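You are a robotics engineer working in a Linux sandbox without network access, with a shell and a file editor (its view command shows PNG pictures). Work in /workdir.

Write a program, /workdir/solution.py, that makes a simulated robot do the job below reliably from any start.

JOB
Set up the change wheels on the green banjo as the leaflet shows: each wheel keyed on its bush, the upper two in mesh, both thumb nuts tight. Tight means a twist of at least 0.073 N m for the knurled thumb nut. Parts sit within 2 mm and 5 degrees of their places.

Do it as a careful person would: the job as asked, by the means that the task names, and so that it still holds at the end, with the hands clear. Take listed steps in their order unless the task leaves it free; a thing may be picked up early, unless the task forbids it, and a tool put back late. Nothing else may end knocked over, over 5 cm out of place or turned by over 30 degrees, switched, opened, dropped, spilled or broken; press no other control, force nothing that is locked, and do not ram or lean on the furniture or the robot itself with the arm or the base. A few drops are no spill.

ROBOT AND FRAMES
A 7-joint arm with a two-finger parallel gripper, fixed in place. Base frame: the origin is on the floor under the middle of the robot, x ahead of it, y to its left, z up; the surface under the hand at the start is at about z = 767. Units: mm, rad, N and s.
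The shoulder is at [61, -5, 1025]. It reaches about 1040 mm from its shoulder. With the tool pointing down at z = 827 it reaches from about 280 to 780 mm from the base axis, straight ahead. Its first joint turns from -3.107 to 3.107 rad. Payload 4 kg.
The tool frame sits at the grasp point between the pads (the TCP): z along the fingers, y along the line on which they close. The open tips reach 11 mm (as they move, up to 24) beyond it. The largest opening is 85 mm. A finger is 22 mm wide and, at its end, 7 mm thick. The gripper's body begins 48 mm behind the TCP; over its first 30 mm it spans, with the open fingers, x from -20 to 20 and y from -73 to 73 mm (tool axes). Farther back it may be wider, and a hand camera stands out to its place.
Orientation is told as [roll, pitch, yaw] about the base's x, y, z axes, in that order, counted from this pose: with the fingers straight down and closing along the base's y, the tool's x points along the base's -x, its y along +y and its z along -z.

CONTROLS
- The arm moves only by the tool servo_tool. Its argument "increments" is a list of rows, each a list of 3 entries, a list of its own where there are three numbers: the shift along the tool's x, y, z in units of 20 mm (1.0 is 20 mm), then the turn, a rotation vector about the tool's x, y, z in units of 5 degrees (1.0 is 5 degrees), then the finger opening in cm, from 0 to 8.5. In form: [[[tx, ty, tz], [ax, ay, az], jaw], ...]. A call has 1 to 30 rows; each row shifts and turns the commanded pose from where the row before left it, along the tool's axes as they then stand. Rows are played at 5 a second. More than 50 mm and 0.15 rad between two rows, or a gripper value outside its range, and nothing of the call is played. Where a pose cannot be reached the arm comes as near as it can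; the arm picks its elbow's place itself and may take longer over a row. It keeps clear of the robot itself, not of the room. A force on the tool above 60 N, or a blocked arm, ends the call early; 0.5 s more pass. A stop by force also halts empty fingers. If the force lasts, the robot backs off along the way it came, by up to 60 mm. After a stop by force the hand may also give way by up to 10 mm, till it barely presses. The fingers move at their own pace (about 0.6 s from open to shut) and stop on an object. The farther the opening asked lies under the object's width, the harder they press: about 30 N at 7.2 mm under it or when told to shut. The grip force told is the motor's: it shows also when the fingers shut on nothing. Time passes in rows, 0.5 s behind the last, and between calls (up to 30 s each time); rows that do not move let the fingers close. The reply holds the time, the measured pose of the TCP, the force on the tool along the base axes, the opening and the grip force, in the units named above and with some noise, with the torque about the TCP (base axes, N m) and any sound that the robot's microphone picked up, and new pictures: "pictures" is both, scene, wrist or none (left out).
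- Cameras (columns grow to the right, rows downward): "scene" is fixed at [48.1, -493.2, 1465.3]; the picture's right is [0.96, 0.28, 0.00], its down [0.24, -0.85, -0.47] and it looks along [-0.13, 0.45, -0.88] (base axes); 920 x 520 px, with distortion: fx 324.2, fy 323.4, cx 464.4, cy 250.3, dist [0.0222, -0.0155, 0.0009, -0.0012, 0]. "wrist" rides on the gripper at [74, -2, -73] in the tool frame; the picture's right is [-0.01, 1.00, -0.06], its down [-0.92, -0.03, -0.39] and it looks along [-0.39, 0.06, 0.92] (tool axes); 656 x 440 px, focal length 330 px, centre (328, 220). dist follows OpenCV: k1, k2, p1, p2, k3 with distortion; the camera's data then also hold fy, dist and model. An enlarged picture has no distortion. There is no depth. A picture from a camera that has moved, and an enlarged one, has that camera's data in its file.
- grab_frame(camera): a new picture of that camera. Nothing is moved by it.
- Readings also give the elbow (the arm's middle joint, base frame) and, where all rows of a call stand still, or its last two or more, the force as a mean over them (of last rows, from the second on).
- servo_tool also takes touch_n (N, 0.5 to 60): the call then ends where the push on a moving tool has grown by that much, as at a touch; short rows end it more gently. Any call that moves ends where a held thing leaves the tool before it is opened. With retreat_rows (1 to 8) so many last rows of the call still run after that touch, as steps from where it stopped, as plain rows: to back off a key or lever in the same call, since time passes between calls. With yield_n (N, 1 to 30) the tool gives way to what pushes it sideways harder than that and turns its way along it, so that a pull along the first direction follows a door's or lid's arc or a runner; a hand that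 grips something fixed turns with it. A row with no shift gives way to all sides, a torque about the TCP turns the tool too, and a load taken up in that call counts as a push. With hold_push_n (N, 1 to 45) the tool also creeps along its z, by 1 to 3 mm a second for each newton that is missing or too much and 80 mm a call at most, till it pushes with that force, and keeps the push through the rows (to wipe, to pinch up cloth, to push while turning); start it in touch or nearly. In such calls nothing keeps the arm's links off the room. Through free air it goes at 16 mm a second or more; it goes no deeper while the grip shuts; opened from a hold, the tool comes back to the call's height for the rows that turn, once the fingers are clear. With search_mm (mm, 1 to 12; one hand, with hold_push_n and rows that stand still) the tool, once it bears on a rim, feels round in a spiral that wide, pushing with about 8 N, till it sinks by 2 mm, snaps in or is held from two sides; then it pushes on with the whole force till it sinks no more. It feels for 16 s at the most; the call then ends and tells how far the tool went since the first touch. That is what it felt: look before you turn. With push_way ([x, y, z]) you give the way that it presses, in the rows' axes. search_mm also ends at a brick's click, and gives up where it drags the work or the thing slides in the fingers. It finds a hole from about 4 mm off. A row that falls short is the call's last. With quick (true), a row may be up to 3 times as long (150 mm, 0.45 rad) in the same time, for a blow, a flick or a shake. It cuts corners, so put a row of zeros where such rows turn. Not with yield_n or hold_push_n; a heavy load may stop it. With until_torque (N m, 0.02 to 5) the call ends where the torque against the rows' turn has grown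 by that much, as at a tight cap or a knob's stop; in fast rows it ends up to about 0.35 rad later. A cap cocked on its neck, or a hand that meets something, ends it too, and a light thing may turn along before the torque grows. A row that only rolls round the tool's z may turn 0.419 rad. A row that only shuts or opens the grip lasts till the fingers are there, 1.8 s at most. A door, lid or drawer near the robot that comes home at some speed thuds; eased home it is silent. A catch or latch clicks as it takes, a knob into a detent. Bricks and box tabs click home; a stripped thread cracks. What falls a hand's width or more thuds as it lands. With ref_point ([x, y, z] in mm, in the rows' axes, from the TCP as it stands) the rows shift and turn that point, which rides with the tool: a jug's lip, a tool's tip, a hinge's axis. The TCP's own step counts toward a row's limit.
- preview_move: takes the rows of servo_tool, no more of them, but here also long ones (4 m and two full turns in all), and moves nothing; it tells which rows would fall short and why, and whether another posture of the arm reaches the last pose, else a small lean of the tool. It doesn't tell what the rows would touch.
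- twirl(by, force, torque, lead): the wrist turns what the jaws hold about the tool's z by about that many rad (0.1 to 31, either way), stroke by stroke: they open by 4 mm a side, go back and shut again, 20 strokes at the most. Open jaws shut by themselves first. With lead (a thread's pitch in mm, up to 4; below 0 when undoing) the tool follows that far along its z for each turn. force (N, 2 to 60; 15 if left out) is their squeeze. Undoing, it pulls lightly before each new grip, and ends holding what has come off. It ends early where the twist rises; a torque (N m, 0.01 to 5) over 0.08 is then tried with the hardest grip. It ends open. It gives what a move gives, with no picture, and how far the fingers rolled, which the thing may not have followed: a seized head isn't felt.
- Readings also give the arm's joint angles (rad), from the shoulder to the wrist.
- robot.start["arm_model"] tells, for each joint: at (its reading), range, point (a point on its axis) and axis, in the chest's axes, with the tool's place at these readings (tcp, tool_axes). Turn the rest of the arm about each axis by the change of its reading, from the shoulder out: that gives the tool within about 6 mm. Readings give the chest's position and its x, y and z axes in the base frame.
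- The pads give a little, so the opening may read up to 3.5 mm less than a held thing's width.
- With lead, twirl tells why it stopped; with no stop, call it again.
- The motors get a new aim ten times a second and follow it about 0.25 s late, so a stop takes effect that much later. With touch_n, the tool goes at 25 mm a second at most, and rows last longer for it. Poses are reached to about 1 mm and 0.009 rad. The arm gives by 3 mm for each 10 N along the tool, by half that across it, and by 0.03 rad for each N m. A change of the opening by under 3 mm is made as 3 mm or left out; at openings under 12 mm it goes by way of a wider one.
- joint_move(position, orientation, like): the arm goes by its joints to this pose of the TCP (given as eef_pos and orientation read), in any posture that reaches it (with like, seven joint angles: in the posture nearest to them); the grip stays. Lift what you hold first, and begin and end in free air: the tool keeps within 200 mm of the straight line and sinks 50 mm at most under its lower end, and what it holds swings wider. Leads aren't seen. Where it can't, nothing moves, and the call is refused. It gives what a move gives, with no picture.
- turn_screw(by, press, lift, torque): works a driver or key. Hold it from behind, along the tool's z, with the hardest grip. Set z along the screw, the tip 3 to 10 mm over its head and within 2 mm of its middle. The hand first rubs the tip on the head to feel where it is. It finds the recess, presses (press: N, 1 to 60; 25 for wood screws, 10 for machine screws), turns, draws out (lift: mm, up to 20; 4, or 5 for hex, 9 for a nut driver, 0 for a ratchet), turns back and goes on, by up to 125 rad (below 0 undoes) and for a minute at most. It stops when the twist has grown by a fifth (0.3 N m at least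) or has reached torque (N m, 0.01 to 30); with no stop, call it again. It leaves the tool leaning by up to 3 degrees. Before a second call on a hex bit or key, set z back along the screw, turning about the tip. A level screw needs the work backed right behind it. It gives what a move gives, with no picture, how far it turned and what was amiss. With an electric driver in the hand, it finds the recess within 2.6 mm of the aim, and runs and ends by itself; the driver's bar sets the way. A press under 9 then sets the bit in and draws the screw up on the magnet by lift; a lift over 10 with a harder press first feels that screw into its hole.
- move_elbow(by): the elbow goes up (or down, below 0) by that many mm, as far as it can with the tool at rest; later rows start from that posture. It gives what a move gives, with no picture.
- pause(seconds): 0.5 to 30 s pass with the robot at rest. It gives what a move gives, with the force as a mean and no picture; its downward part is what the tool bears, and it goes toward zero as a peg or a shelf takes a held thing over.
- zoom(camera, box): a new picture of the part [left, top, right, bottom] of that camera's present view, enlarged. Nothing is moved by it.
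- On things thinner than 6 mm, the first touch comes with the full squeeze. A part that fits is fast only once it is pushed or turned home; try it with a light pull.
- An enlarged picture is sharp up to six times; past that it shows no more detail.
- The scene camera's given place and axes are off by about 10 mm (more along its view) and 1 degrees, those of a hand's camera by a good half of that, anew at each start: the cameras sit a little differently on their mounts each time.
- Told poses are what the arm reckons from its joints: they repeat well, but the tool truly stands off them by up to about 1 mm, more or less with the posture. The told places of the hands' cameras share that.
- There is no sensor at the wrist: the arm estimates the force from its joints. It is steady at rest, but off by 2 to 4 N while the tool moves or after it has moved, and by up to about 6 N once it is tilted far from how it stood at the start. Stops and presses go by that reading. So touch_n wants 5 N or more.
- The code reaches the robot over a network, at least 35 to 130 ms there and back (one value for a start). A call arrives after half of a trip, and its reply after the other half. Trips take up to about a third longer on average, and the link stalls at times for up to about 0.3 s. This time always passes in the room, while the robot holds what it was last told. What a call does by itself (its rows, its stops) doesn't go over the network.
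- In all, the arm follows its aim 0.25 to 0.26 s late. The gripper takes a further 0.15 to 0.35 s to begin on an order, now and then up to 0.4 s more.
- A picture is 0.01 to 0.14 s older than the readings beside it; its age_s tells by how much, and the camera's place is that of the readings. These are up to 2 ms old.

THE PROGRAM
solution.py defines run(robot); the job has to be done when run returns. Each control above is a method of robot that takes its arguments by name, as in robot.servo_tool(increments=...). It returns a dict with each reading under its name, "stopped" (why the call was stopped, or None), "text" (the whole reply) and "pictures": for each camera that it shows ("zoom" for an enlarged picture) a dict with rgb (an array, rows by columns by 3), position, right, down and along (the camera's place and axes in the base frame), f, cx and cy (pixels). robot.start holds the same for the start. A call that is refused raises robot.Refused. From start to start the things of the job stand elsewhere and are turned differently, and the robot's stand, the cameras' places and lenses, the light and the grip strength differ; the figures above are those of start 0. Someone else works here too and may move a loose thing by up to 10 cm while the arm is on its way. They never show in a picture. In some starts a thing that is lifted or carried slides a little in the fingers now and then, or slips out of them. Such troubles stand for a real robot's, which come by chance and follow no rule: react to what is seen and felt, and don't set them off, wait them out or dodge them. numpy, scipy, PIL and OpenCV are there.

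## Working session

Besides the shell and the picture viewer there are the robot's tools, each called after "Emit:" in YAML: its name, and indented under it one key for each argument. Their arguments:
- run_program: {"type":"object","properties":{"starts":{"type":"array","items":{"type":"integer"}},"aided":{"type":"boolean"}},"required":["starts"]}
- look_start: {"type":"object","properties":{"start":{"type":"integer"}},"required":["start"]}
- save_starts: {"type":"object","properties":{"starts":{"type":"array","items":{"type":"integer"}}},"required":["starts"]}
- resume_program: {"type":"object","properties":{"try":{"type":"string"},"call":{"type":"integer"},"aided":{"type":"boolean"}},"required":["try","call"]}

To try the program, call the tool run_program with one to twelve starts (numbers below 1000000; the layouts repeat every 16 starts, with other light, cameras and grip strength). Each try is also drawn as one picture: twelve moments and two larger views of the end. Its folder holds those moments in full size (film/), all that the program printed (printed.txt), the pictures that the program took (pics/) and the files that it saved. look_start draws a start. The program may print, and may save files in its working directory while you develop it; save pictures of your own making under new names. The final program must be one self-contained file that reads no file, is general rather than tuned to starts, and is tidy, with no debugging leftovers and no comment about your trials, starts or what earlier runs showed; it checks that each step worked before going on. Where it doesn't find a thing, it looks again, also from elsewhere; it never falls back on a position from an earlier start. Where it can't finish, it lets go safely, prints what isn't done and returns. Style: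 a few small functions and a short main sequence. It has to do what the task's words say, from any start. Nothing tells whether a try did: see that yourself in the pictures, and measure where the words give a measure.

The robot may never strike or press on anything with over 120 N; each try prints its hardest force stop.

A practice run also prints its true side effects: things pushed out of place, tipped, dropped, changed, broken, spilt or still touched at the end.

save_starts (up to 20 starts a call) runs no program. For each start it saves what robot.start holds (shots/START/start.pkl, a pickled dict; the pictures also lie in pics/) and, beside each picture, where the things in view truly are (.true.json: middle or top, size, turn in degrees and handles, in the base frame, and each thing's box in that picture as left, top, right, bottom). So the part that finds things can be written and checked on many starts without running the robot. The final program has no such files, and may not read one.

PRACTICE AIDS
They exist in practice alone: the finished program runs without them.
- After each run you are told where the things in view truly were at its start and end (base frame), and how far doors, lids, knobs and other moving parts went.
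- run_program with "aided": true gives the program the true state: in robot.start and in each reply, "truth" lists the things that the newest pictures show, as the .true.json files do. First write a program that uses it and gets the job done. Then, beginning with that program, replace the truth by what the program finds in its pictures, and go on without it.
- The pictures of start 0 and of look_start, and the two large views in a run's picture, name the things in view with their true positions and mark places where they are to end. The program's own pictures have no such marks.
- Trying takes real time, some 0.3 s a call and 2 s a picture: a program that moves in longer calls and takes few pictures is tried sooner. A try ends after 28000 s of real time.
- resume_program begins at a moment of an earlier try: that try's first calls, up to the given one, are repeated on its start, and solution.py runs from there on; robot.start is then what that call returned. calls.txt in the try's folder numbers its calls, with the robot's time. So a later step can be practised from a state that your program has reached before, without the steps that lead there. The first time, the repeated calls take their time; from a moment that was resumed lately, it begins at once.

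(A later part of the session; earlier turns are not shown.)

```bash
cd /workdir && wc -l src/*.py && cat src/a_base.py src/b_view.py src/c_shapes.py
```

```text
  111 src/a_base.py
  115 src/b_view.py
  250 src/c_shapes.py
  160 src/d_find.py
  168 src/e_hand.py
  216 src/f_bench.py
  221 src/g_handle.py
  145 src/h_steps.py
   68 src/i_main.py
 1454 total
"""Set up the change wheels on the banjo as the leaflet shows.

Lengths are in mm and angles in rad. Poses are 4 x 4 matrices in the base frame. The sizes of
the parts are nominal ones; the kit's true scale is measured on the banjo.
"""
import itertools
from contextlib import suppress
from dataclasses import dataclass, replace
from functools import cached_property, lru_cache

import cv2
import numpy as np
from scipy import ndimage
from scipy.optimize import least_squares
from scipy.spatial import KDTree
from scipy.spatial.transform import Rotation

TAU = 2 * np.pi
UP = np.array([0.0, 0.0, 1.0])
FINGERS_DOWN = np.diag([-1.0, 1.0, -1.0])
SHOULDER = np.array([60.0, 0.0, 1025.0])


class Setback(Exception):
    """A step has not worked."""


# ---------------------------------------------------------------- geometry

def turn(vector):
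    return Rotation.from_rotvec(vector).as_matrix()


def turn_vector(axes):
    return Rotation.from_matrix(axes).as_rotvec()


def pose(position, axes=np.eye(3)):
    return np.block([[axes, np.reshape(position, (3, 1))], [np.zeros(3), 1.0]])


def apply(frame, points):
    return np.asarray(points) @ frame[:3, :3].T + frame[:3, 3]


def shifted(frame, shift):
    return pose(frame[:3, 3] + shift, frame[:3, :3])


def offset(a, b):
    """The distance and the angle between two poses."""
    step = np.linalg.inv(a) @ b
    return np.linalg.norm(step[:3, 3]), np.linalg.norm(turn_vector(step[:3, :3]))


def unit(vectors):
    return vectors / (np.linalg.norm(vectors, axis=-1, keepdims=True) + 1e-9)


def heading(angle):
    return np.stack([np.cos(angle), np.sin(angle), np.zeros_like(angle)], axis=-1)


def angle_of(vector):
    return np.arctan2(vector[1], vector[0])


def wrap(angle, period=TAU):
    return (angle + period / 2) % period - period / 2


def bearing(point):
    return angle_of(point - SHOULDER)


def apart(a, b):
    """The level distance between points."""
    return np.linalg.norm((a - b)[..., :2], axis=-1)


def polar(angle, radius, height):
    return SHOULDER * [1, 1, 0] + radius * heading(angle) + height * UP


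def grid(xs, ys, zs):
    return np.stack(np.meshgrid(xs, ys, zs), axis=-1).reshape(-1, 3).astype(float)


def tool_axes(yaw, lean=0.0):
    """Fingers down and the camera looking along yaw; a positive lean raises the camera."""
    return Rotation.from_euler("ZY", [yaw, lean]).as_matrix() @ FINGERS_DOWN


def tool_yaw(tool):
    return angle_of(tool[:3, 1]) - TAU / 4


def tip_reach(opening):
    """How far the fingertips stand out beyond the TCP."""
    return np.interp(opening, [0, 20, 35, 50, 65, 75, 85], [24, 24.2, 23.3, 21, 17.6, 14.5, 10.8])


def finger_boxes(opening):
    """Opposite corners of the boxes that hold one finger, in the tool's frame."""
    gap, tip = opening / 2, tip_reach(opening)
    return np.array([[[-11, gap, tip - 38], [11, gap + 7.5, tip]],
                     [[-9, gap + 6, tip - 38], [9, gap + 12, tip - 4]],
                     [[-9, gap + 6, tip - 38], [9, gap + 16, tip - 12]],
                     [[-20, 0.9 * gap, -48], [20, gap + 32, tip - 36]]])


# ---------------------------------------------------------------- pictures

def told_camera(picture):
    return pose(picture["position"], np.stack([picture[k] for k in ("right", "down", "along")], 1))


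class View:
    """A picture of the hand camera, with the tool's pose and opening at that moment."""

    def __init__(self, picture, hand):
        self.rgb, self.f = picture["rgb"], picture["f"]
        self.middle = np.array([picture["cx"], picture["cy"]]) - 0.5
        self.hand, self.tool, self.opening = hand, hand.tool, hand.width

    @property
    def camera(self):
        return self.tool @ self.hand.mount

    @property
    def eye(self):
        return self.camera[:3, 3]

    @property
    def lens(self):
        """The matrix that takes a line of sight to its pixel times its depth."""
        return np.c_[self.f * np.eye(3, 2), [*self.middle, 1]] @ self.camera[:3, :3].T

    def pixel(self, points):
        scaled = (points - self.eye) @ self.lens.T
        return scaled[..., :2] / np.maximum(scaled[..., 2:], 1.0)

    def ray(self, pixels):
        """Directions in the camera's axes."""
        return np.c_[(pixels - self.middle) / self.f, np.ones(len(pixels))]

    def px_per_mm(self, point):
        return self.f / max((point - self.eye) @ self.camera[:3, 2], 1.0)

    @cached_property
    def clear(self):
        """1 where the picture shows the scene, 0 on the fingers and at the border."""
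        mask = np.pad(np.ones(np.subtract(self.rgb.shape[:2], 4), np.uint8), 2)
        for box, side in itertools.product(finger_boxes(self.opening), (1, -1)):
            corners = self.pixel(apply(self.tool, grid(*(box.T + [-1, 1])) * [1, side, 1]))
            cv2.fillConvexPoly(mask, cv2.convexHull(corners.astype(np.int32)), 0)
        return mask

    def shows(self, points):
        pixels = self.pixel(points[None]).astype(np.float32)
        return cv2.remap(self.clear, pixels, None, cv2.INTER_NEAREST)[0] > 0

    def plan_view(self, image, corner, size, cell, blank=0):
        """The image as laid onto the level plane through corner, with rows along y."""
        steps = np.stack([[cell, 0, 0], [0, cell, 0], corner - self.eye], 1)
        return cv2.warpPerspective(image, self.lens @ steps, size, borderValue=[blank] * 4,
                                   flags=cv2.INTER_LINEAR | cv2.WARP_INVERSE_MAP)


@lru_cache(maxsize=12)
def edge_field(view, blur):
    """Cosine and sine of twice the edge direction, of length 1 on a clear edge, and the mask."""
    image = cv2.GaussianBlur(np.sqrt(view.rgb.astype(np.float32) + 10), (0, 0), blur)
    slope = cv2.Scharr(image, -1, 1, 0) + 1j * cv2.Scharr(image, -1, 0, 1)
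    power = (abs(slope) ** 2).sum(2)
    floor = 3 * np.median(power) + (4 / blur) ** 2
    around = cv2.GaussianBlur(power, (0, 0), 2 * blur)
    field = (slope ** 2).sum(2) / (0.7 * power + 0.5 * around + floor) * view.clear
    return np.dstack([field.real, field.imag, view.clear]).astype(np.float32)


def match_features(views):
    """Pairs of rays to the same detail: the two tool poses and the two directions."""
    sift = cv2.SIFT_create(1000, contrastThreshold=0.015, enable_precise_upscale=True)
    found = [sift.detectAndCompute(view.rgb, None) for view in views]
    seen = [(view, view.ray(cv2.KeyPoint_convert(spots)), looks)
            for view, (spots, looks) in zip(views, found) if len(spots) > 2]
    pairs = []
    for (a, rays_a, looks_a), (b, rays_b, looks_b) in itertools.combinations(seen, 2):
        if 30 < np.linalg.norm(a.eye - b.eye) < 260:
            pairs += [(a.tool, b.tool, rays_a[best.queryIdx], rays_b[best.trainIdx])
                      for best, second in cv2.BFMatcher().knnMatch(looks_a, looks_b, k=2)
                      if best.distance < 0.7 * second.distance]
    pairs = [pair for pair in pairs if np.linalg.norm(pair[2] - pair[3]) > 0.02]
    if len(pairs) < 30:
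        raise Setback("the pictures show too little detail")
    return [np.array(column) for column in zip(*pairs)]


def triangulate(pairs, mount):
    """Where each pair of rays meets, and by how many mrad it misses."""
    first, second = pairs[0] @ mount, pairs[1] @ mount
    a = np.einsum("nij,nj->ni", first[:, :3, :3], pairs[2])
    b = np.einsum("nij,nj->ni", second[:, :3, :3], pairs[3])
    across, base = np.cross(a, b), second[:, :3, 3] - first[:, :3, 3]
    depth = (np.cross(base, b) * across).sum(1) / (across ** 2).sum(1)
    miss = 1000 * (base * unit(across)).sum(1) / depth
    return first[:, :3, 3] + a * depth[:, None], np.where((depth > 80) & (depth < 900), miss, 999)


def calibrate(hand, views):
    """Correct the camera's place on the hand; return the points that the views share."""
    def mount(error):
        return hand.told_mount @ pose(error[:3], turn(error[3:] / 500))

    def misses(error):
        return np.r_[triangulate(pairs, mount(error))[1], 0.15 * error]

    pairs, error = match_features(views), np.zeros(6)
    for spread in (20.0, 6.0, 2.0):
        error = least_squares(misses, error, bounds=(-25, 25), loss="cauchy", f_scale=spread).x
    hand.mount = mount(error)
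    points, miss = triangulate(pairs, hand.mount)
    return points[abs(miss) < 4]


# ---------------------------------------------------------------- models of the parts

NO_EDGES = np.zeros((0, 6))


@dataclass(frozen=True, eq=False)
class Shape:
    """A part about its own z axis, with z = 0 on its lower face and x through its key."""
    name: str
    drums: tuple        # the solid, as cylinders: radius, foot, top
    bore: float
    edges: np.ndarray   # N x 6: points on its sharp edges, and the edges' directions
    marks: np.ndarray   # the same for those edges that tell how it is turned
    tint: tuple = ()    # how much redder and bluer it is than the wooden boards, as log ratios
    teeth: int = 0

    @property
    def radius(self):
        return max(drum[0] for drum in self.drums)

    @property
    def height(self):
        return self.drums[-1][2]

    def mounted(self):
        """The shape with only those edges that the other parts on its stud leave in sight."""
        def bare(edges):
            return edges[np.hypot(*edges[:, :2].T) > 11 if self.teeth else edges[:, 2] > 13]
        return replace(self, edges=bare(self.edges), marks=bare(self.marks))


def circle(radius, z, x=0.0):
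    angles = np.linspace(0, TAU, int(16 + 3 * radius), endpoint=False)
    return np.c_[radius * heading(angles) + [x, 0, z], heading(angles + TAU / 4)]


def lines(corners, count=4):
    shares = (np.arange(count)[:, None] + 1) / (count + 1)
    return np.vstack([np.c_[a + shares * (b - a), np.tile(unit(b - a), (count, 1))]
                      for a, b in itertools.pairwise(np.array(corners, float))])


def notch(start, end, z, count):
    """Three sides of a tooth, key or keyway; start and end are each a radius and a half width."""
    return lines([[x, side * y, z] for side in (1, -1) for x, y in (start, end)[::side]], count)


def wheel_shape(teeth, tint):
    pitch = 0.75 * teeth
    tooth = notch((pitch + 0.4, 0.93), (pitch + 1.5, 0.42), 10, 1).reshape(-1, 3)
    rim = [(tooth @ turn(UP * k * TAU / teeth)).reshape(-1, 6) for k in range(teeth)]
    paint = [circle(pitch - 2.15, 10), circle(8.8, 10), circle(8.2, 10)]
    return Shape(f"{teeth} tooth wheel", ((pitch + 1.5, 0, 10),), 8.2, np.vstack(paint),
                 np.vstack(rim + [notch((8.3, 1.9), (10.5, 1.9), 10, 8)]), tint, teeth)


BUSH = Shape(
    "bush", ((11.45, 0, 2.5), (8, 2.5, 23.5)), 5.2,
    np.vstack([circle(5.2, 23.1), circle(5.6, 23.5), circle(7.6, 23.5), circle(8, 23.1),
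               circle(8, 2.55), circle(11.1, 2.5), circle(11.5, 2.1), circle(11.5, 0.3),
               circle(5.2, 0.4)]),
    np.vstack([notch((8, 1.2), (9.7, 1.2), 22, 5), notch((8, 1.5), (10, 1.5), 21.7, 5)]
              + [lines([[x, y, 3], [x, y, 22]], 5)
                 for x, y in ((9.7, -1.5), (10, -1.2), (10, 1.2), (9.7, 1.5))]),
    (0.05, -0.38))
KNURL = [lines(11.9 * heading(k * TAU / 18) + [[0, 0, 6], [0, 0, 16]], 3) for k in range(18)]
NUT = Shape(
    "thumb nut", ((11, 0, 3), (8, 3, 6), (11.9, 6.3, 16)), 4.2,
    np.vstack([circle(11.73, 16), circle(4.3, 15.7), circle(4.66, 16), circle(11.8, 6.8),
               circle(11, 2.9), circle(10.8, 0.1), circle(5.2, 0), circle(4.25, 1), *KNURL]),
    NO_EDGES, (-0.11, 0.2))
STUD = Shape(
    "stud", ((11, -3, 0), (5, 0, 24), (3.9, 24, 35.5)), 0.0,
    np.vstack([circle(10.8, 0), circle(3.05, 35.5)]), NO_EDGES)
WHEELS = {20: wheel_shape(20, (-0.1, 0.17)), 24: wheel_shape(24, (-0.02, -0.2)),
          30: wheel_shape(30, (-0.22, 0.41)), 36: wheel_shape(36, (0.4, 0.11))}
STUD_SPACING = 45.6
BANJO = Shape(
    "banjo", STUD.drums, 0.0,
    np.vstack([STUD.edges, STUD.edges + [STUD_SPACING, 0, 0, 0, 0, 0]]),
    np.vstack([circle(13.3, -3, -48), lines([[12, -4.4, -3], [33, -4.4, -3]], 10),
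               lines([[12, 4.4, -3], [33, 4.4, -3]], 10)]))
COLLAR_HEIGHT = 20.5
THREAD_PITCH = 1.25
TIGHT = 0.073  # N m
BOARD_HEIGHT = 12.0
FAINT, LIKELY, SURE = 0.35, 0.47, 0.58  # scores from which a fit is believed


@dataclass(frozen=True, eq=False)
class Part:
    """A shape at a pose; score is about the share of its outline that the pictures bear out."""
    shape: Shape
    scale: float
    frame: np.ndarray
    score: float = 0.0

    @property
    def foot(self):
        return self.frame[:3, 3]

    @property
    def axis(self):
        return self.frame[:3, 2]

    @property
    def centre(self):
        return self.on_axis(self.shape.height / 2)

    @property
    def key(self):
        return angle_of(self.frame[:3, 0])

    @property
    def tilt(self):
        return np.arccos(np.clip(self.axis[2], -1, 1))

    @property
    def lowest(self):
        return min(self.on_axis(z)[2] - self.scale * radius * np.sin(self.tilt)
                   for radius, *ends in self.shape.drums for z in ends)

    @property
    def spread(self):
        """The radius of the circle about the centre that holds the part as seen from above."""
        rim = self.place(circle(self.shape.radius, 0)[:, :3])
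        return apart(rim, self.centre).max()

    def on_axis(self, z):
        return self.foot + self.scale * z * self.axis

    def moved(self, shift=(0, 0, 0), rotation=(0, 0, 0), about=None):
        about, rotation = self.centre if about is None else about, turn(rotation)
        return replace(self, frame=pose(about + shift - rotation @ about, rotation) @ self.frame)

    def carried(self, motion):
        return replace(self, frame=motion @ self.frame)

    def place(self, points):
        return apply(self.frame, self.scale * points)


def outline(part, view, marks=True, stride=1):
    """The part's edges and contours that the view can see, in the part's own frame."""
    shape = part.shape
    eye = apply(np.linalg.inv(part.frame), view.eye) / part.scale
    edges = [shape.edges] + [shape.marks] * marks
    for radius, foot, top in shape.drums:
        if len(shape.edges) and not shape.teeth and np.hypot(*eye[:2]) > 2 * radius:
            for side in (1, -1):
                at = radius * heading(angle_of(eye) + side * np.arccos(radius / np.hypot(*eye[:2])))
                count = int((top - foot) * np.hypot(*unit(eye)[:2])) + 1
                edges.append(lines([at + foot * UP, at + top * UP], count))
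    edges = np.vstack(edges)[::stride]
    if shape.teeth and eye[2] < 0:
        edges[:, 2] = 0  # a wheel has the same edges on both faces
    sight = edges[:, :3] + np.arange(1.2, 30, 0.8)[:, None, None] * unit(eye - edges[:, :3])
    out, z = np.hypot(sight[..., 0], sight[..., 1]), sight[..., 2]
    hidden = np.any([(out > shape.bore + 0.3) & (out < radius - 0.1) & (z > foot) & (z < top)
                     for radius, foot, top in shape.drums], axis=(0, 1))
    edge_on = shape.teeth and abs(unit(eye - shape.height / 2 * UP)[2]) < 0.2
    return edges[:1] if edge_on or hidden.all() else edges[~hidden]


def project(part, view, edges):
    """Pixels of the edge points, and the edges' normals in the picture."""
    pixels = view.pixel(part.place(edges[:, :3]))
    along = unit(view.pixel(part.place(edges[:, :3] + 0.1 * edges[:, 3:])) - pixels)
    return pixels, along[:, ::-1] * [1, -1]


def agreement(part, views, shifts, slack, marks=True):
    """For each shift of the part: how well edges in the views follow its outline."""
    total, count, wanted = np.zeros(len(shifts)), np.zeros(len(shifts)), 1
    stride = 1 + int(3 * slack)
    for view in views:
        edges = outline(part, view, marks, stride)
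        normal = project(part, view, edges)[1] @ [1, 1j]
        sight = np.float32(view.lens @ (part.place(edges[:, :3]) - view.eye).T)
        x, y, depth = sight[:, None] + np.float32(view.lens @ shifts.T)[..., None]
        blur = max(slack * view.px_per_mm(part.centre), 0.7)
        field = edge_field(view, 2 ** (round(2 * np.log2(blur)) / 2))
        found = cv2.remap(field, x / depth, y / depth, cv2.INTER_LINEAR)
        total += found[..., 0] @ (normal ** 2).real + found[..., 1] @ (normal ** 2).imag
        count += found[..., 2].sum(1)
        wanted += max(len(edges), 0.5 * len(part.shape.edges) / stride)
    return total / np.maximum(count, 0.6 * wanted)


def best_of(parts):
    return max(parts, key=lambda part: part.score)


def search(guesses, views, slack, shifts=np.zeros((1, 3)), marks=True):
    """The guess and shift that suit the views best."""
    def best_shift(part):
        scores = agreement(part, views, shifts, slack, marks)
        return replace(part.moved(shifts[scores.argmax()]), score=scores.max())
    return best_of(map(best_shift, guesses))


def nearest_edges(part, view, reach, marks):
    """For each outline point in sight, the clearest edge within reach along its normal."""
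    edges = outline(part, view, marks)
    pixels, normals = project(part, view, edges)
    reach = max(reach * view.px_per_mm(part.centre), 2.0)
    steps = np.arange(-reach - 3, reach + 3, 0.2)
    probes = (pixels[:, None] + steps[:, None] * normals[:, None]).astype(np.float32)
    image = cv2.GaussianBlur(view.rgb.astype(np.float32), (0, 0), 1.0)
    profiles = cv2.remap(image, probes, None, cv2.INTER_LINEAR, borderMode=cv2.BORDER_REPLICATE)
    slopes = np.linalg.norm(ndimage.gaussian_filter1d(profiles, 3, axis=1, order=1), axis=2)
    peaks = slopes * (slopes == ndimage.maximum_filter1d(slopes, 3, axis=1))
    peaks *= np.exp(-(steps / reach) ** 2)
    weights = np.minimum(peaks.max(1), 1) * view.shows(part.place(edges[:, :3]))
    found = pixels + steps[peaks.argmax(1), None] * normals
    return edges[:, :3], found, normals * weights[:, None] / view.px_per_mm(part.centre)


def refine(part, views, tilts=False, scales=False, marks=True, reaches=(1.2, 0.7, 0.4, 0.25)):
    """Fit the part's pose, and if asked its tilt and scale, to the edges near its outline."""
    free = np.array([1, 1, 1, tilts, tilts, marks, scales])

    def varied(change):
        change = change * free
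        rotation = np.r_[change[3:5], 0] + change[5] * part.axis
        if tilts:
            rotation = part.frame[:3, :3] @ change[3:6]
        return replace(part.moved(change[:3], rotation / 20), scale=part.scale + change[6] / 100)

    def misses(change):
        trial = varied(change)
        return np.concatenate([0.05 * change] + [
            ((view.pixel(trial.place(points)) - found) * normals).sum(1)
            for view, (points, found, normals) in zip(views, seen)])

    for reach in reaches:
        seen = [nearest_edges(part, view, reach, marks) for view in views]
        part = varied(least_squares(misses, np.zeros(7), loss="cauchy", f_scale=reach / 4).x)
    return search([part], views, 0.15, marks=marks)


def turned_copies(part, count):
    return [part.moved(rotation=part.axis * k * TAU / count) for k in range(count)]


def square(reach, step, heights=(0,)):
    side = np.arange(-reach, reach + step / 2, step)
    return grid(side, side, heights)
```

```bash
cd /workdir && cat src/d_find.py src/e_hand.py
```

```text
# ---------------------------------------------------------------- finding things

def texture(view):
    """Fine detail at even contrast, in bytes about 128; the fourth channel tells where it holds."""
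    light = np.log(view.rgb.astype(np.float32) + 12)
    detail = cv2.GaussianBlur(light, (0, 0), 0.8) - cv2.GaussianBlur(light, (0, 0), 2.2)
    contrast = np.sqrt(cv2.GaussianBlur((detail ** 2).sum(2), (0, 0), 2.5) + 0.03 ** 2)
    detail = np.dstack([detail / contrast[..., None], view.clear]) * view.clear[..., None]
    return np.clip(128.5 + 40 * detail, 0, 255).astype(np.uint8)


def disc(size):
    return cv2.getStructuringElement(cv2.MORPH_ELLIPSE, (size, size))


def likeness(pictures, size):
    """How well textures that are laid onto the same plane agree, about each cell."""
    total, squares = np.zeros((2, *size[::-1], 4), np.float32)
    for picture in pictures:
        picture = cv2.addWeighted(picture, 1 / 40, picture, 0, -128 / 40, dtype=cv2.CV_32F)
        cv2.accumulate(picture, total)
        cv2.accumulateSquare(picture, squares)
    colours = np.float32([1, 1, 1, 0])
    count, own = total[..., 3], squares @ colours
    shared = (total ** 2 @ colours - own) / np.maximum(count * (count - 1), 4)
    own = cv2.GaussianBlur(own / np.maximum(count, 1), (0, 0), 1.6)
    return cv2.GaussianBlur(shared, (0, 0), 1.6) / (own + 0.08)


def height_map(views, corner, size, cell):
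    """The cells of a map, the height at which the views agree best on each, and how well."""
    textures = [texture(view) for view in views]
    heights, best = np.zeros((2, *size[::-1]), np.float32)
    for height in np.arange(0, 64, 1.5):
        match = likeness((view.plan_view(image, corner + height * UP, size, cell, 128)
                          for view, image in zip(views, textures)), size)
        merit = (match > 0.3) * (match - 0.003 * height)
        heights[merit > best] = height
        best = np.maximum(best, merit)
    return corner + cell * grid(*map(range, size), 0).reshape(*size[::-1], 3), heights, best


def raised_edges(views, middle):
    """Points on the sharp edges that enlarged views show around a place on the bench."""
    cells, heights, merit = height_map(views, middle - [55, 55, 0], (220, 220), 0.5)
    points = cells + cv2.medianBlur(heights, 5)[..., None] * UP
    return points[::2, ::2][cv2.erode(merit, disc(3))[::2, ::2] > 0.35]


class Relief:
    """Heights and colours of the things on the bench."""
    CELL = 1.25

    def __init__(self, views, table):
        eyes = np.array([view.eye[:2] for view in views])
        self.views, self.corner = views, np.r_[eyes.min(0) - 170, table]
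        size = tuple(int(n) for n in (np.ptp(eyes, axis=0) + 340) / self.CELL)
        self.cells, heights, merit = height_map(views, self.corner, size, self.CELL)
        gaps, nearest = ndimage.distance_transform_edt(merit == 0, return_indices=True)
        filled = cv2.medianBlur(heights[tuple(nearest)] * (gaps < 15), 3)
        self.heights = cv2.dilate(cv2.erode(filled, disc(9)), disc(5))
        laid = sum(view.plan_view((view.rgb + np.float32(12)) * view.clear[..., None],
                                  self.corner + 16 * UP, size, self.CELL) for view in views)
        self.tints = np.log((laid[..., ::2] + 1) / (laid[..., 1:2] + 1))
        self.tints -= np.median(self.tints[abs(self.heights - BOARD_HEIGHT) < 3], axis=0)

    def tops(self):
        """Points on the boards and on whatever is no higher than a part that stands on one."""
        standing = (self.heights > 4) & (self.heights < 46)
        return self.cells[standing] + self.heights[standing, None] * UP

    def forget(self, part):
        under = apart(self.cells, part.centre) < part.shape.radius + 6
        self.heights[under] = np.minimum(self.heights[under], part.lowest - self.corner[2])
        self.tints[under] = 0

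    def views_of(self, point):
        views = sorted(self.views, key=lambda view: np.linalg.norm(view.eye - point))
        return [view for view in views if view.shows(point + square(12, 24)).all()][:4]

    def candidates(self, shape, scale):
        """Upright parts where the shape's colour stands out, scored by colour and outline."""
        size = shape.radius / self.CELL
        ratio = cv2.GaussianBlur(self.tints, (0, 0), 2) @ [1, 1j] / complex(*shape.tint)
        like = np.minimum(abs(ratio), 1) * np.exp(-(np.angle(ratio) / 0.7) ** 2)
        like -= (self.heights < 7) * np.minimum(like, 2 * cv2.blur(like, (60, 60)))
        like = cv2.GaussianBlur(like, (0, 0), size / 1.6)
        tops = cv2.dilate(self.heights, disc(int(size)))
        for cell in zip(*np.nonzero((like == cv2.dilate(like, disc(17))) & (like > 0.1))):
            place = self.cells[cell] + max(tops[cell] - scale * shape.height, 0) * UP
            part = Part(shape, scale, pose(place))
            fit = search([part], self.views_of(place), 0.8, square(8, 1, (-4, 0, 4, 8)), False)
            yield replace(fit if fit.score > 0.4 else part, score=fit.score + 0.5 * like[cell])


def tilted(shape, scale, tilt, count):
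    """Parts about the origin that lean by this much, in so many directions."""
    parts = [Part(shape, scale, pose([0, 0, 0], turn(tilt * heading(k * TAU / count))))
             for k in range(count)]
    return [part.moved(-part.centre) for part in parts]


def find_key(part, views):
    """Turn a located bush or wheel till its key, or its teeth and keyway, suit the views."""
    def support(copy):
        return search([copy], views, 0.15).score * len(outline(copy, views[0])) ** 0.3

    if not len(part.shape.marks):
        return part
    marks_only = replace(part, shape=replace(part.shape, edges=NO_EDGES))
    copies = turned_copies(marks_only, 15 * (part.shape.teeth or 20))
    return replace(max(copies, key=support), shape=part.shape)


def polish(guesses, views, shifts, tilts, slack=0.5, tries=4, marks=False):
    """The best fit that grows out of the guesses and shifts."""
    rough = sorted((search([guess], views, slack, shifts, marks) for guess in guesses),
                   key=lambda part: -part.score)
    fits = [refine(part, views, marks=marks, reaches=(1.2, 0.7)) for part in rough[:tries]]
    return best_of(refine(part, views, tilts, marks=marks, reaches=(2 * slack, 0.7, 0.4, 0.25))
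                   for part in fits)


def with_key(part, views):
    return refine(find_key(part, views), views, np.sin(part.tilt) > 0.03, reaches=(0.4, 0.25))


def refind(part, view, reach, depths):
    """The pose of a part that has shifted by up to reach, and sunk by about one of the depths."""
    sight, teeth = part.centre - view.eye, part.shape.teeth
    copies = turned_copies(part, 6 * teeth)[:6] if teeth else [part]
    guesses = [copy.moved(-depth * sight / sight[2]) for depth in depths for copy in copies]
    fit = polish(guesses, [view], square(reach, 0.6), np.sin(part.tilt) > 0.03, 0.4, 4, teeth > 0)
    return with_key(fit, [view])


def with_number(wheel, views):
    """Turn a located wheel so that its upper face is the one that bears its number."""
    def unevenness(part, angle):
        radii = np.linspace(9.6, part.shape.radius - 4.5, 12)[:, None, None]
        patch = radii * heading(angle + np.linspace(-0.3, 0.3, 25)) + part.shape.height * UP
        pixels = view.pixel(part.place(patch)).astype(np.float32)
        return cv2.remap(cv2.blur(view.rgb, (3, 3)), pixels, None, cv2.INTER_LINEAR).std(1).mean()

    view = max(views, key=lambda view: abs(unit(view.eye - wheel.centre) @ wheel.axis))
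    away, facing = sorted([wheel, wheel.moved(rotation=wheel.frame[:3, 0] * TAU / 2)],
                          key=lambda part: (view.eye - part.centre) @ part.axis)
    log("  number", unevenness(facing, -TAU / 4), unevenness(facing, TAU / 4))  #D
    return facing if unevenness(facing, -TAU / 4) > unevenness(facing, TAU / 4) + 4 else away


def recognise(shape, scale, place, views):
    """The pose of a part near the place, whichever way it lies."""
    guesses = [part.moved(place) for tilt in np.radians(range(0, 91 if shape.teeth else 181, 10))
               for part in tilted(shape, scale, tilt, int(36 * np.sin(tilt)) + 1)]
    shifts = square(10, 1.25, (-8, -4, 0, 4, 8))
    part = with_key(polish(guesses, views, shifts, True, 0.7, 12), views)
    return with_number(part, views) if shape.teeth else part


# ---------------------------------------------------------------- the hand

UPPER_ARM, FOREARM, HAND_LENGTH = 421, 314, 309
SHORTEST, LONGEST = 310, 725  # from the shoulder to the wrist


def wrist_spin(tool):
    """The tool's yaw against the arm; the last joint's stop lies where this wraps."""
    return (tool_yaw(tool) - bearing(tool[:3, 3])) % TAU


def wrist_of(tool):
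    """The wrist's place, counted from the shoulder."""
    return apply(tool, [0, 0, -HAND_LENGTH]) - SHOULDER


def stretch(tool):
    return np.linalg.norm(wrist_of(tool))


def within_reach(tool):
    """True if the arm, with its elbow up, takes the pose with no joint near its stop."""
    wrist, length, spin = wrist_of(tool), stretch(tool), wrist_spin(tool)
    if not SHORTEST + 30 < length < LONGEST - 5:
        return False
    pitch = np.arcsin(wrist[2] / length)
    pitch -= np.arccos((length ** 2 + FOREARM ** 2 - UPPER_ARM ** 2) / (2 * length * FOREARM))
    forearm = (np.cos(pitch) * heading(angle_of(wrist)) + np.sin(pitch) * UP) @ tool[:3, :3]
    bend = np.arccos(0.999 * forearm[2])
    twist = wrap(angle_of(-forearm) - spin) * (bend > 0.25)
    return bend < 1.9 and abs(twist) < 2 and all(0.4 < a < TAU - 0.4 for a in (spin, spin + twist))


def in_range(tool):
    """The pose, moved toward or away from the base as far as the arm's length demands."""
    for _ in range(3):
        lack = np.clip(stretch(tool), SHORTEST, LONGEST) - stretch(tool)
        tool = shifted(tool, lack * heading(bearing(tool[:3, 3])))
    return tool


def path(start, end, pace=45.0):
    """Poses from start to end, round the base and clear of the last joint's stop."""
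    def coordinates(tool):
        place, lean = tool[:3, 3], turn_vector(tool_axes(tool_yaw(tool)).T @ tool[:3, :3])
        return np.r_[bearing(place), apart(place, SHOULDER), place[2], wrist_spin(tool), lean]

    count = 1
    while True:
        way = [in_range(pose(polar(*c[:3]), tool_axes(c[0] + c[3]) @ turn(c[4:])))
               for c in np.linspace(coordinates(start), coordinates(end), count + 1)]
        longest = np.max([np.divide(offset(a, b), (pace, 0.14)) for a, b in itertools.pairwise(way)])
        if longest <= 1:
            return way[1:] if offset(start, way[0])[0] < 1 else way
        count = int(count * longest) + 1


def room(tool, opening, points):
    """The gap between the hand, taken as a few boxes, and the points; below 0 if they meet."""
    body = [[[-38, 0, -300], [38, 73, -48]], [[-62, 0, -160], [98, 45, -68]]]
    boxes = np.vstack([finger_boxes(opening), finger_boxes(opening - 6)[:1], body])
    local = apply(np.linalg.inv(tool), points)
    local[:, 1] = abs(local[:, 1])
    outside = local - np.clip(local, boxes[:, :1], boxes[:, 1:])
    gaps = np.r_[np.linalg.norm(outside, axis=2).min(0), [100] * 3]
    return np.sort(gaps)[:3].mean() - 0.05 * (gaps == 0).sum()


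class Hand:
    """The arm with its gripper and camera."""

    def __init__(self, robot):
        self.robot, self.jaw, self.held = robot, 85.0, None
        self.read(robot.start)
        self.aim = self.tool
        self.lens = robot.start["pictures"]["wrist"]
        self.mount = self.told_mount = np.linalg.inv(self.tool) @ told_camera(self.lens)

    def read(self, reply):
        axes = Rotation.from_euler("xyz", reply["orientation"]).as_matrix() @ FINGERS_DOWN
        self.tool, self.width = pose(reply["eef_pos"], axes), reply["width"]
        self.joints = reply["joint angles"]
        self.reply = reply  #D
        if not any(w in (reply["stopped"] or "row's line") for w in ("row's line", "rose to the")) or "short by" in reply["text"] or "sound" in reply["text"] or "crack" in reply["text"]: log("   !", brief(reply))  #D
        return "out of reach" if "out of reach" in reply["text"] else reply["stopped"] or ""

    def unwind(self, place):
        """Take the plain posture, with the elbow up and the wrist unturned."""
        facing = bearing(place)
        self.read(self.robot.joint_move(position=place.tolist(), orientation=[0, 0, facing + 0.5],
                                        like=[facing, 0.4, 0, 1.6, 0, 1.1, -2.6]))
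        self.aim = pose(place, tool_axes(facing + 0.5))

    def play(self, poses, **options):
        """Go through the poses; False if a touch has ended the move before the last one."""
        for first in range(0, len(poses), 30):
            way = [self.aim, *poses[first:first + 30]]
            steps = [np.linalg.inv(a) @ b for a, b in itertools.pairwise(way)]
            rows = [[(step[:3, 3] / 20).tolist(),
                     (np.degrees(turn_vector(step[:3, :3])) / 5).tolist(), self.jaw / 10]
                    for step in steps]
            stop = self.read(self.robot.servo_tool(increments=rows, **options))
            self.aim = self.tool if stop else way[-1]
            if "row's line" in stop:
                self.aim = min(path(way[0], way[-1], 0.1),
                               key=lambda tool: np.linalg.norm(tool - self.tool))
                return False
            if stop:
                raise Setback(stop)
        return True

    def move(self, *stations, rest=2):
        legs = [path(a, b) for a, b in itertools.pairwise([self.aim, *stations])]
        self.play(sum(legs, []) + legs[-1][-1:] * rest)

    def arrive(self, *stations):
        """Move through free air, and raise the elbow if turns of the wrist have swung it out."""
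        self.move(*stations, rest=3)
        if abs(self.joints[2]) > 0.4:
            self.read(self.robot.move_elbow(by=200))
        lag = np.linalg.inv(self.aim) @ self.tool
        self.aim = self.aim @ pose(lag[:3, 3] / 2, turn(turn_vector(lag[:3, :3]) / 2))

    def feel(self, target, pace=3.0, force=7.0):
        """Go slowly to the target; False if the tool touched something first."""
        return self.play(path(self.aim, target, pace), touch_n=force)

    def seek(self):
        """Press lightly and feel round for the way in."""
        with suppress(Setback):
            self.play([self.aim] * 3, hold_push_n=8, search_mm=2)
        self.aim = self.tool

    def grip(self, opening):
        self.jaw = min(opening, 85.0)
        self.play([self.aim] * 2)

    def twirl(self, **options):
        """Turn what is between the fingers, rise off it and roll back; True if it went tight."""
        roll = self.joints[6]
        stop = self.read(self.robot.twirl(**options))
        log("twirl", options, self.tool[:3, 3] - self.aim[:3, 3], self.reply["fingers rolled"], stop, spy(self))  #D
        self.aim, self.jaw = self.tool, self.width
        clear, back = shifted(self.aim, 20 * UP), self.joints[6] - roll
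        self.play([clear] * 2 + [clear @ pose([0, 0, 0], turn(angle * UP))
                                 for angle in np.linspace(0, back, int(abs(back) / 0.14) + 2)])
        return "rose to the torque" in stop

    def look_from(self, place, yaw, lean=0.0, point=None, span=0.0):
        self.arrive(pose(place, tool_axes(yaw, lean)))
        return self.look(point, span)

    def look(self, point=None, span=0.0):
        """A picture; with a point, an enlarged one of that many mm around it."""
        if point is None:
            picture = self.robot.grab_frame(camera="wrist")["pictures"]["wrist"]
        else:
            wide = View(self.lens, self)
            size = np.array(wide.rgb.shape[1::-1])
            half = size / 2 * np.clip(span * wide.px_per_mm(point) / size[1], 1 / 6, 1)
            middle = np.clip(wide.pixel(point), half, size - half)
            box = np.r_[middle - half, middle + half].astype(int).tolist()
            picture = self.robot.zoom(camera="wrist", box=box)["pictures"]["zoom"]
        self.tool = told_camera(picture) @ np.linalg.inv(self.told_mount)
        record(picture, self)  #D
        return View(picture, self)
```

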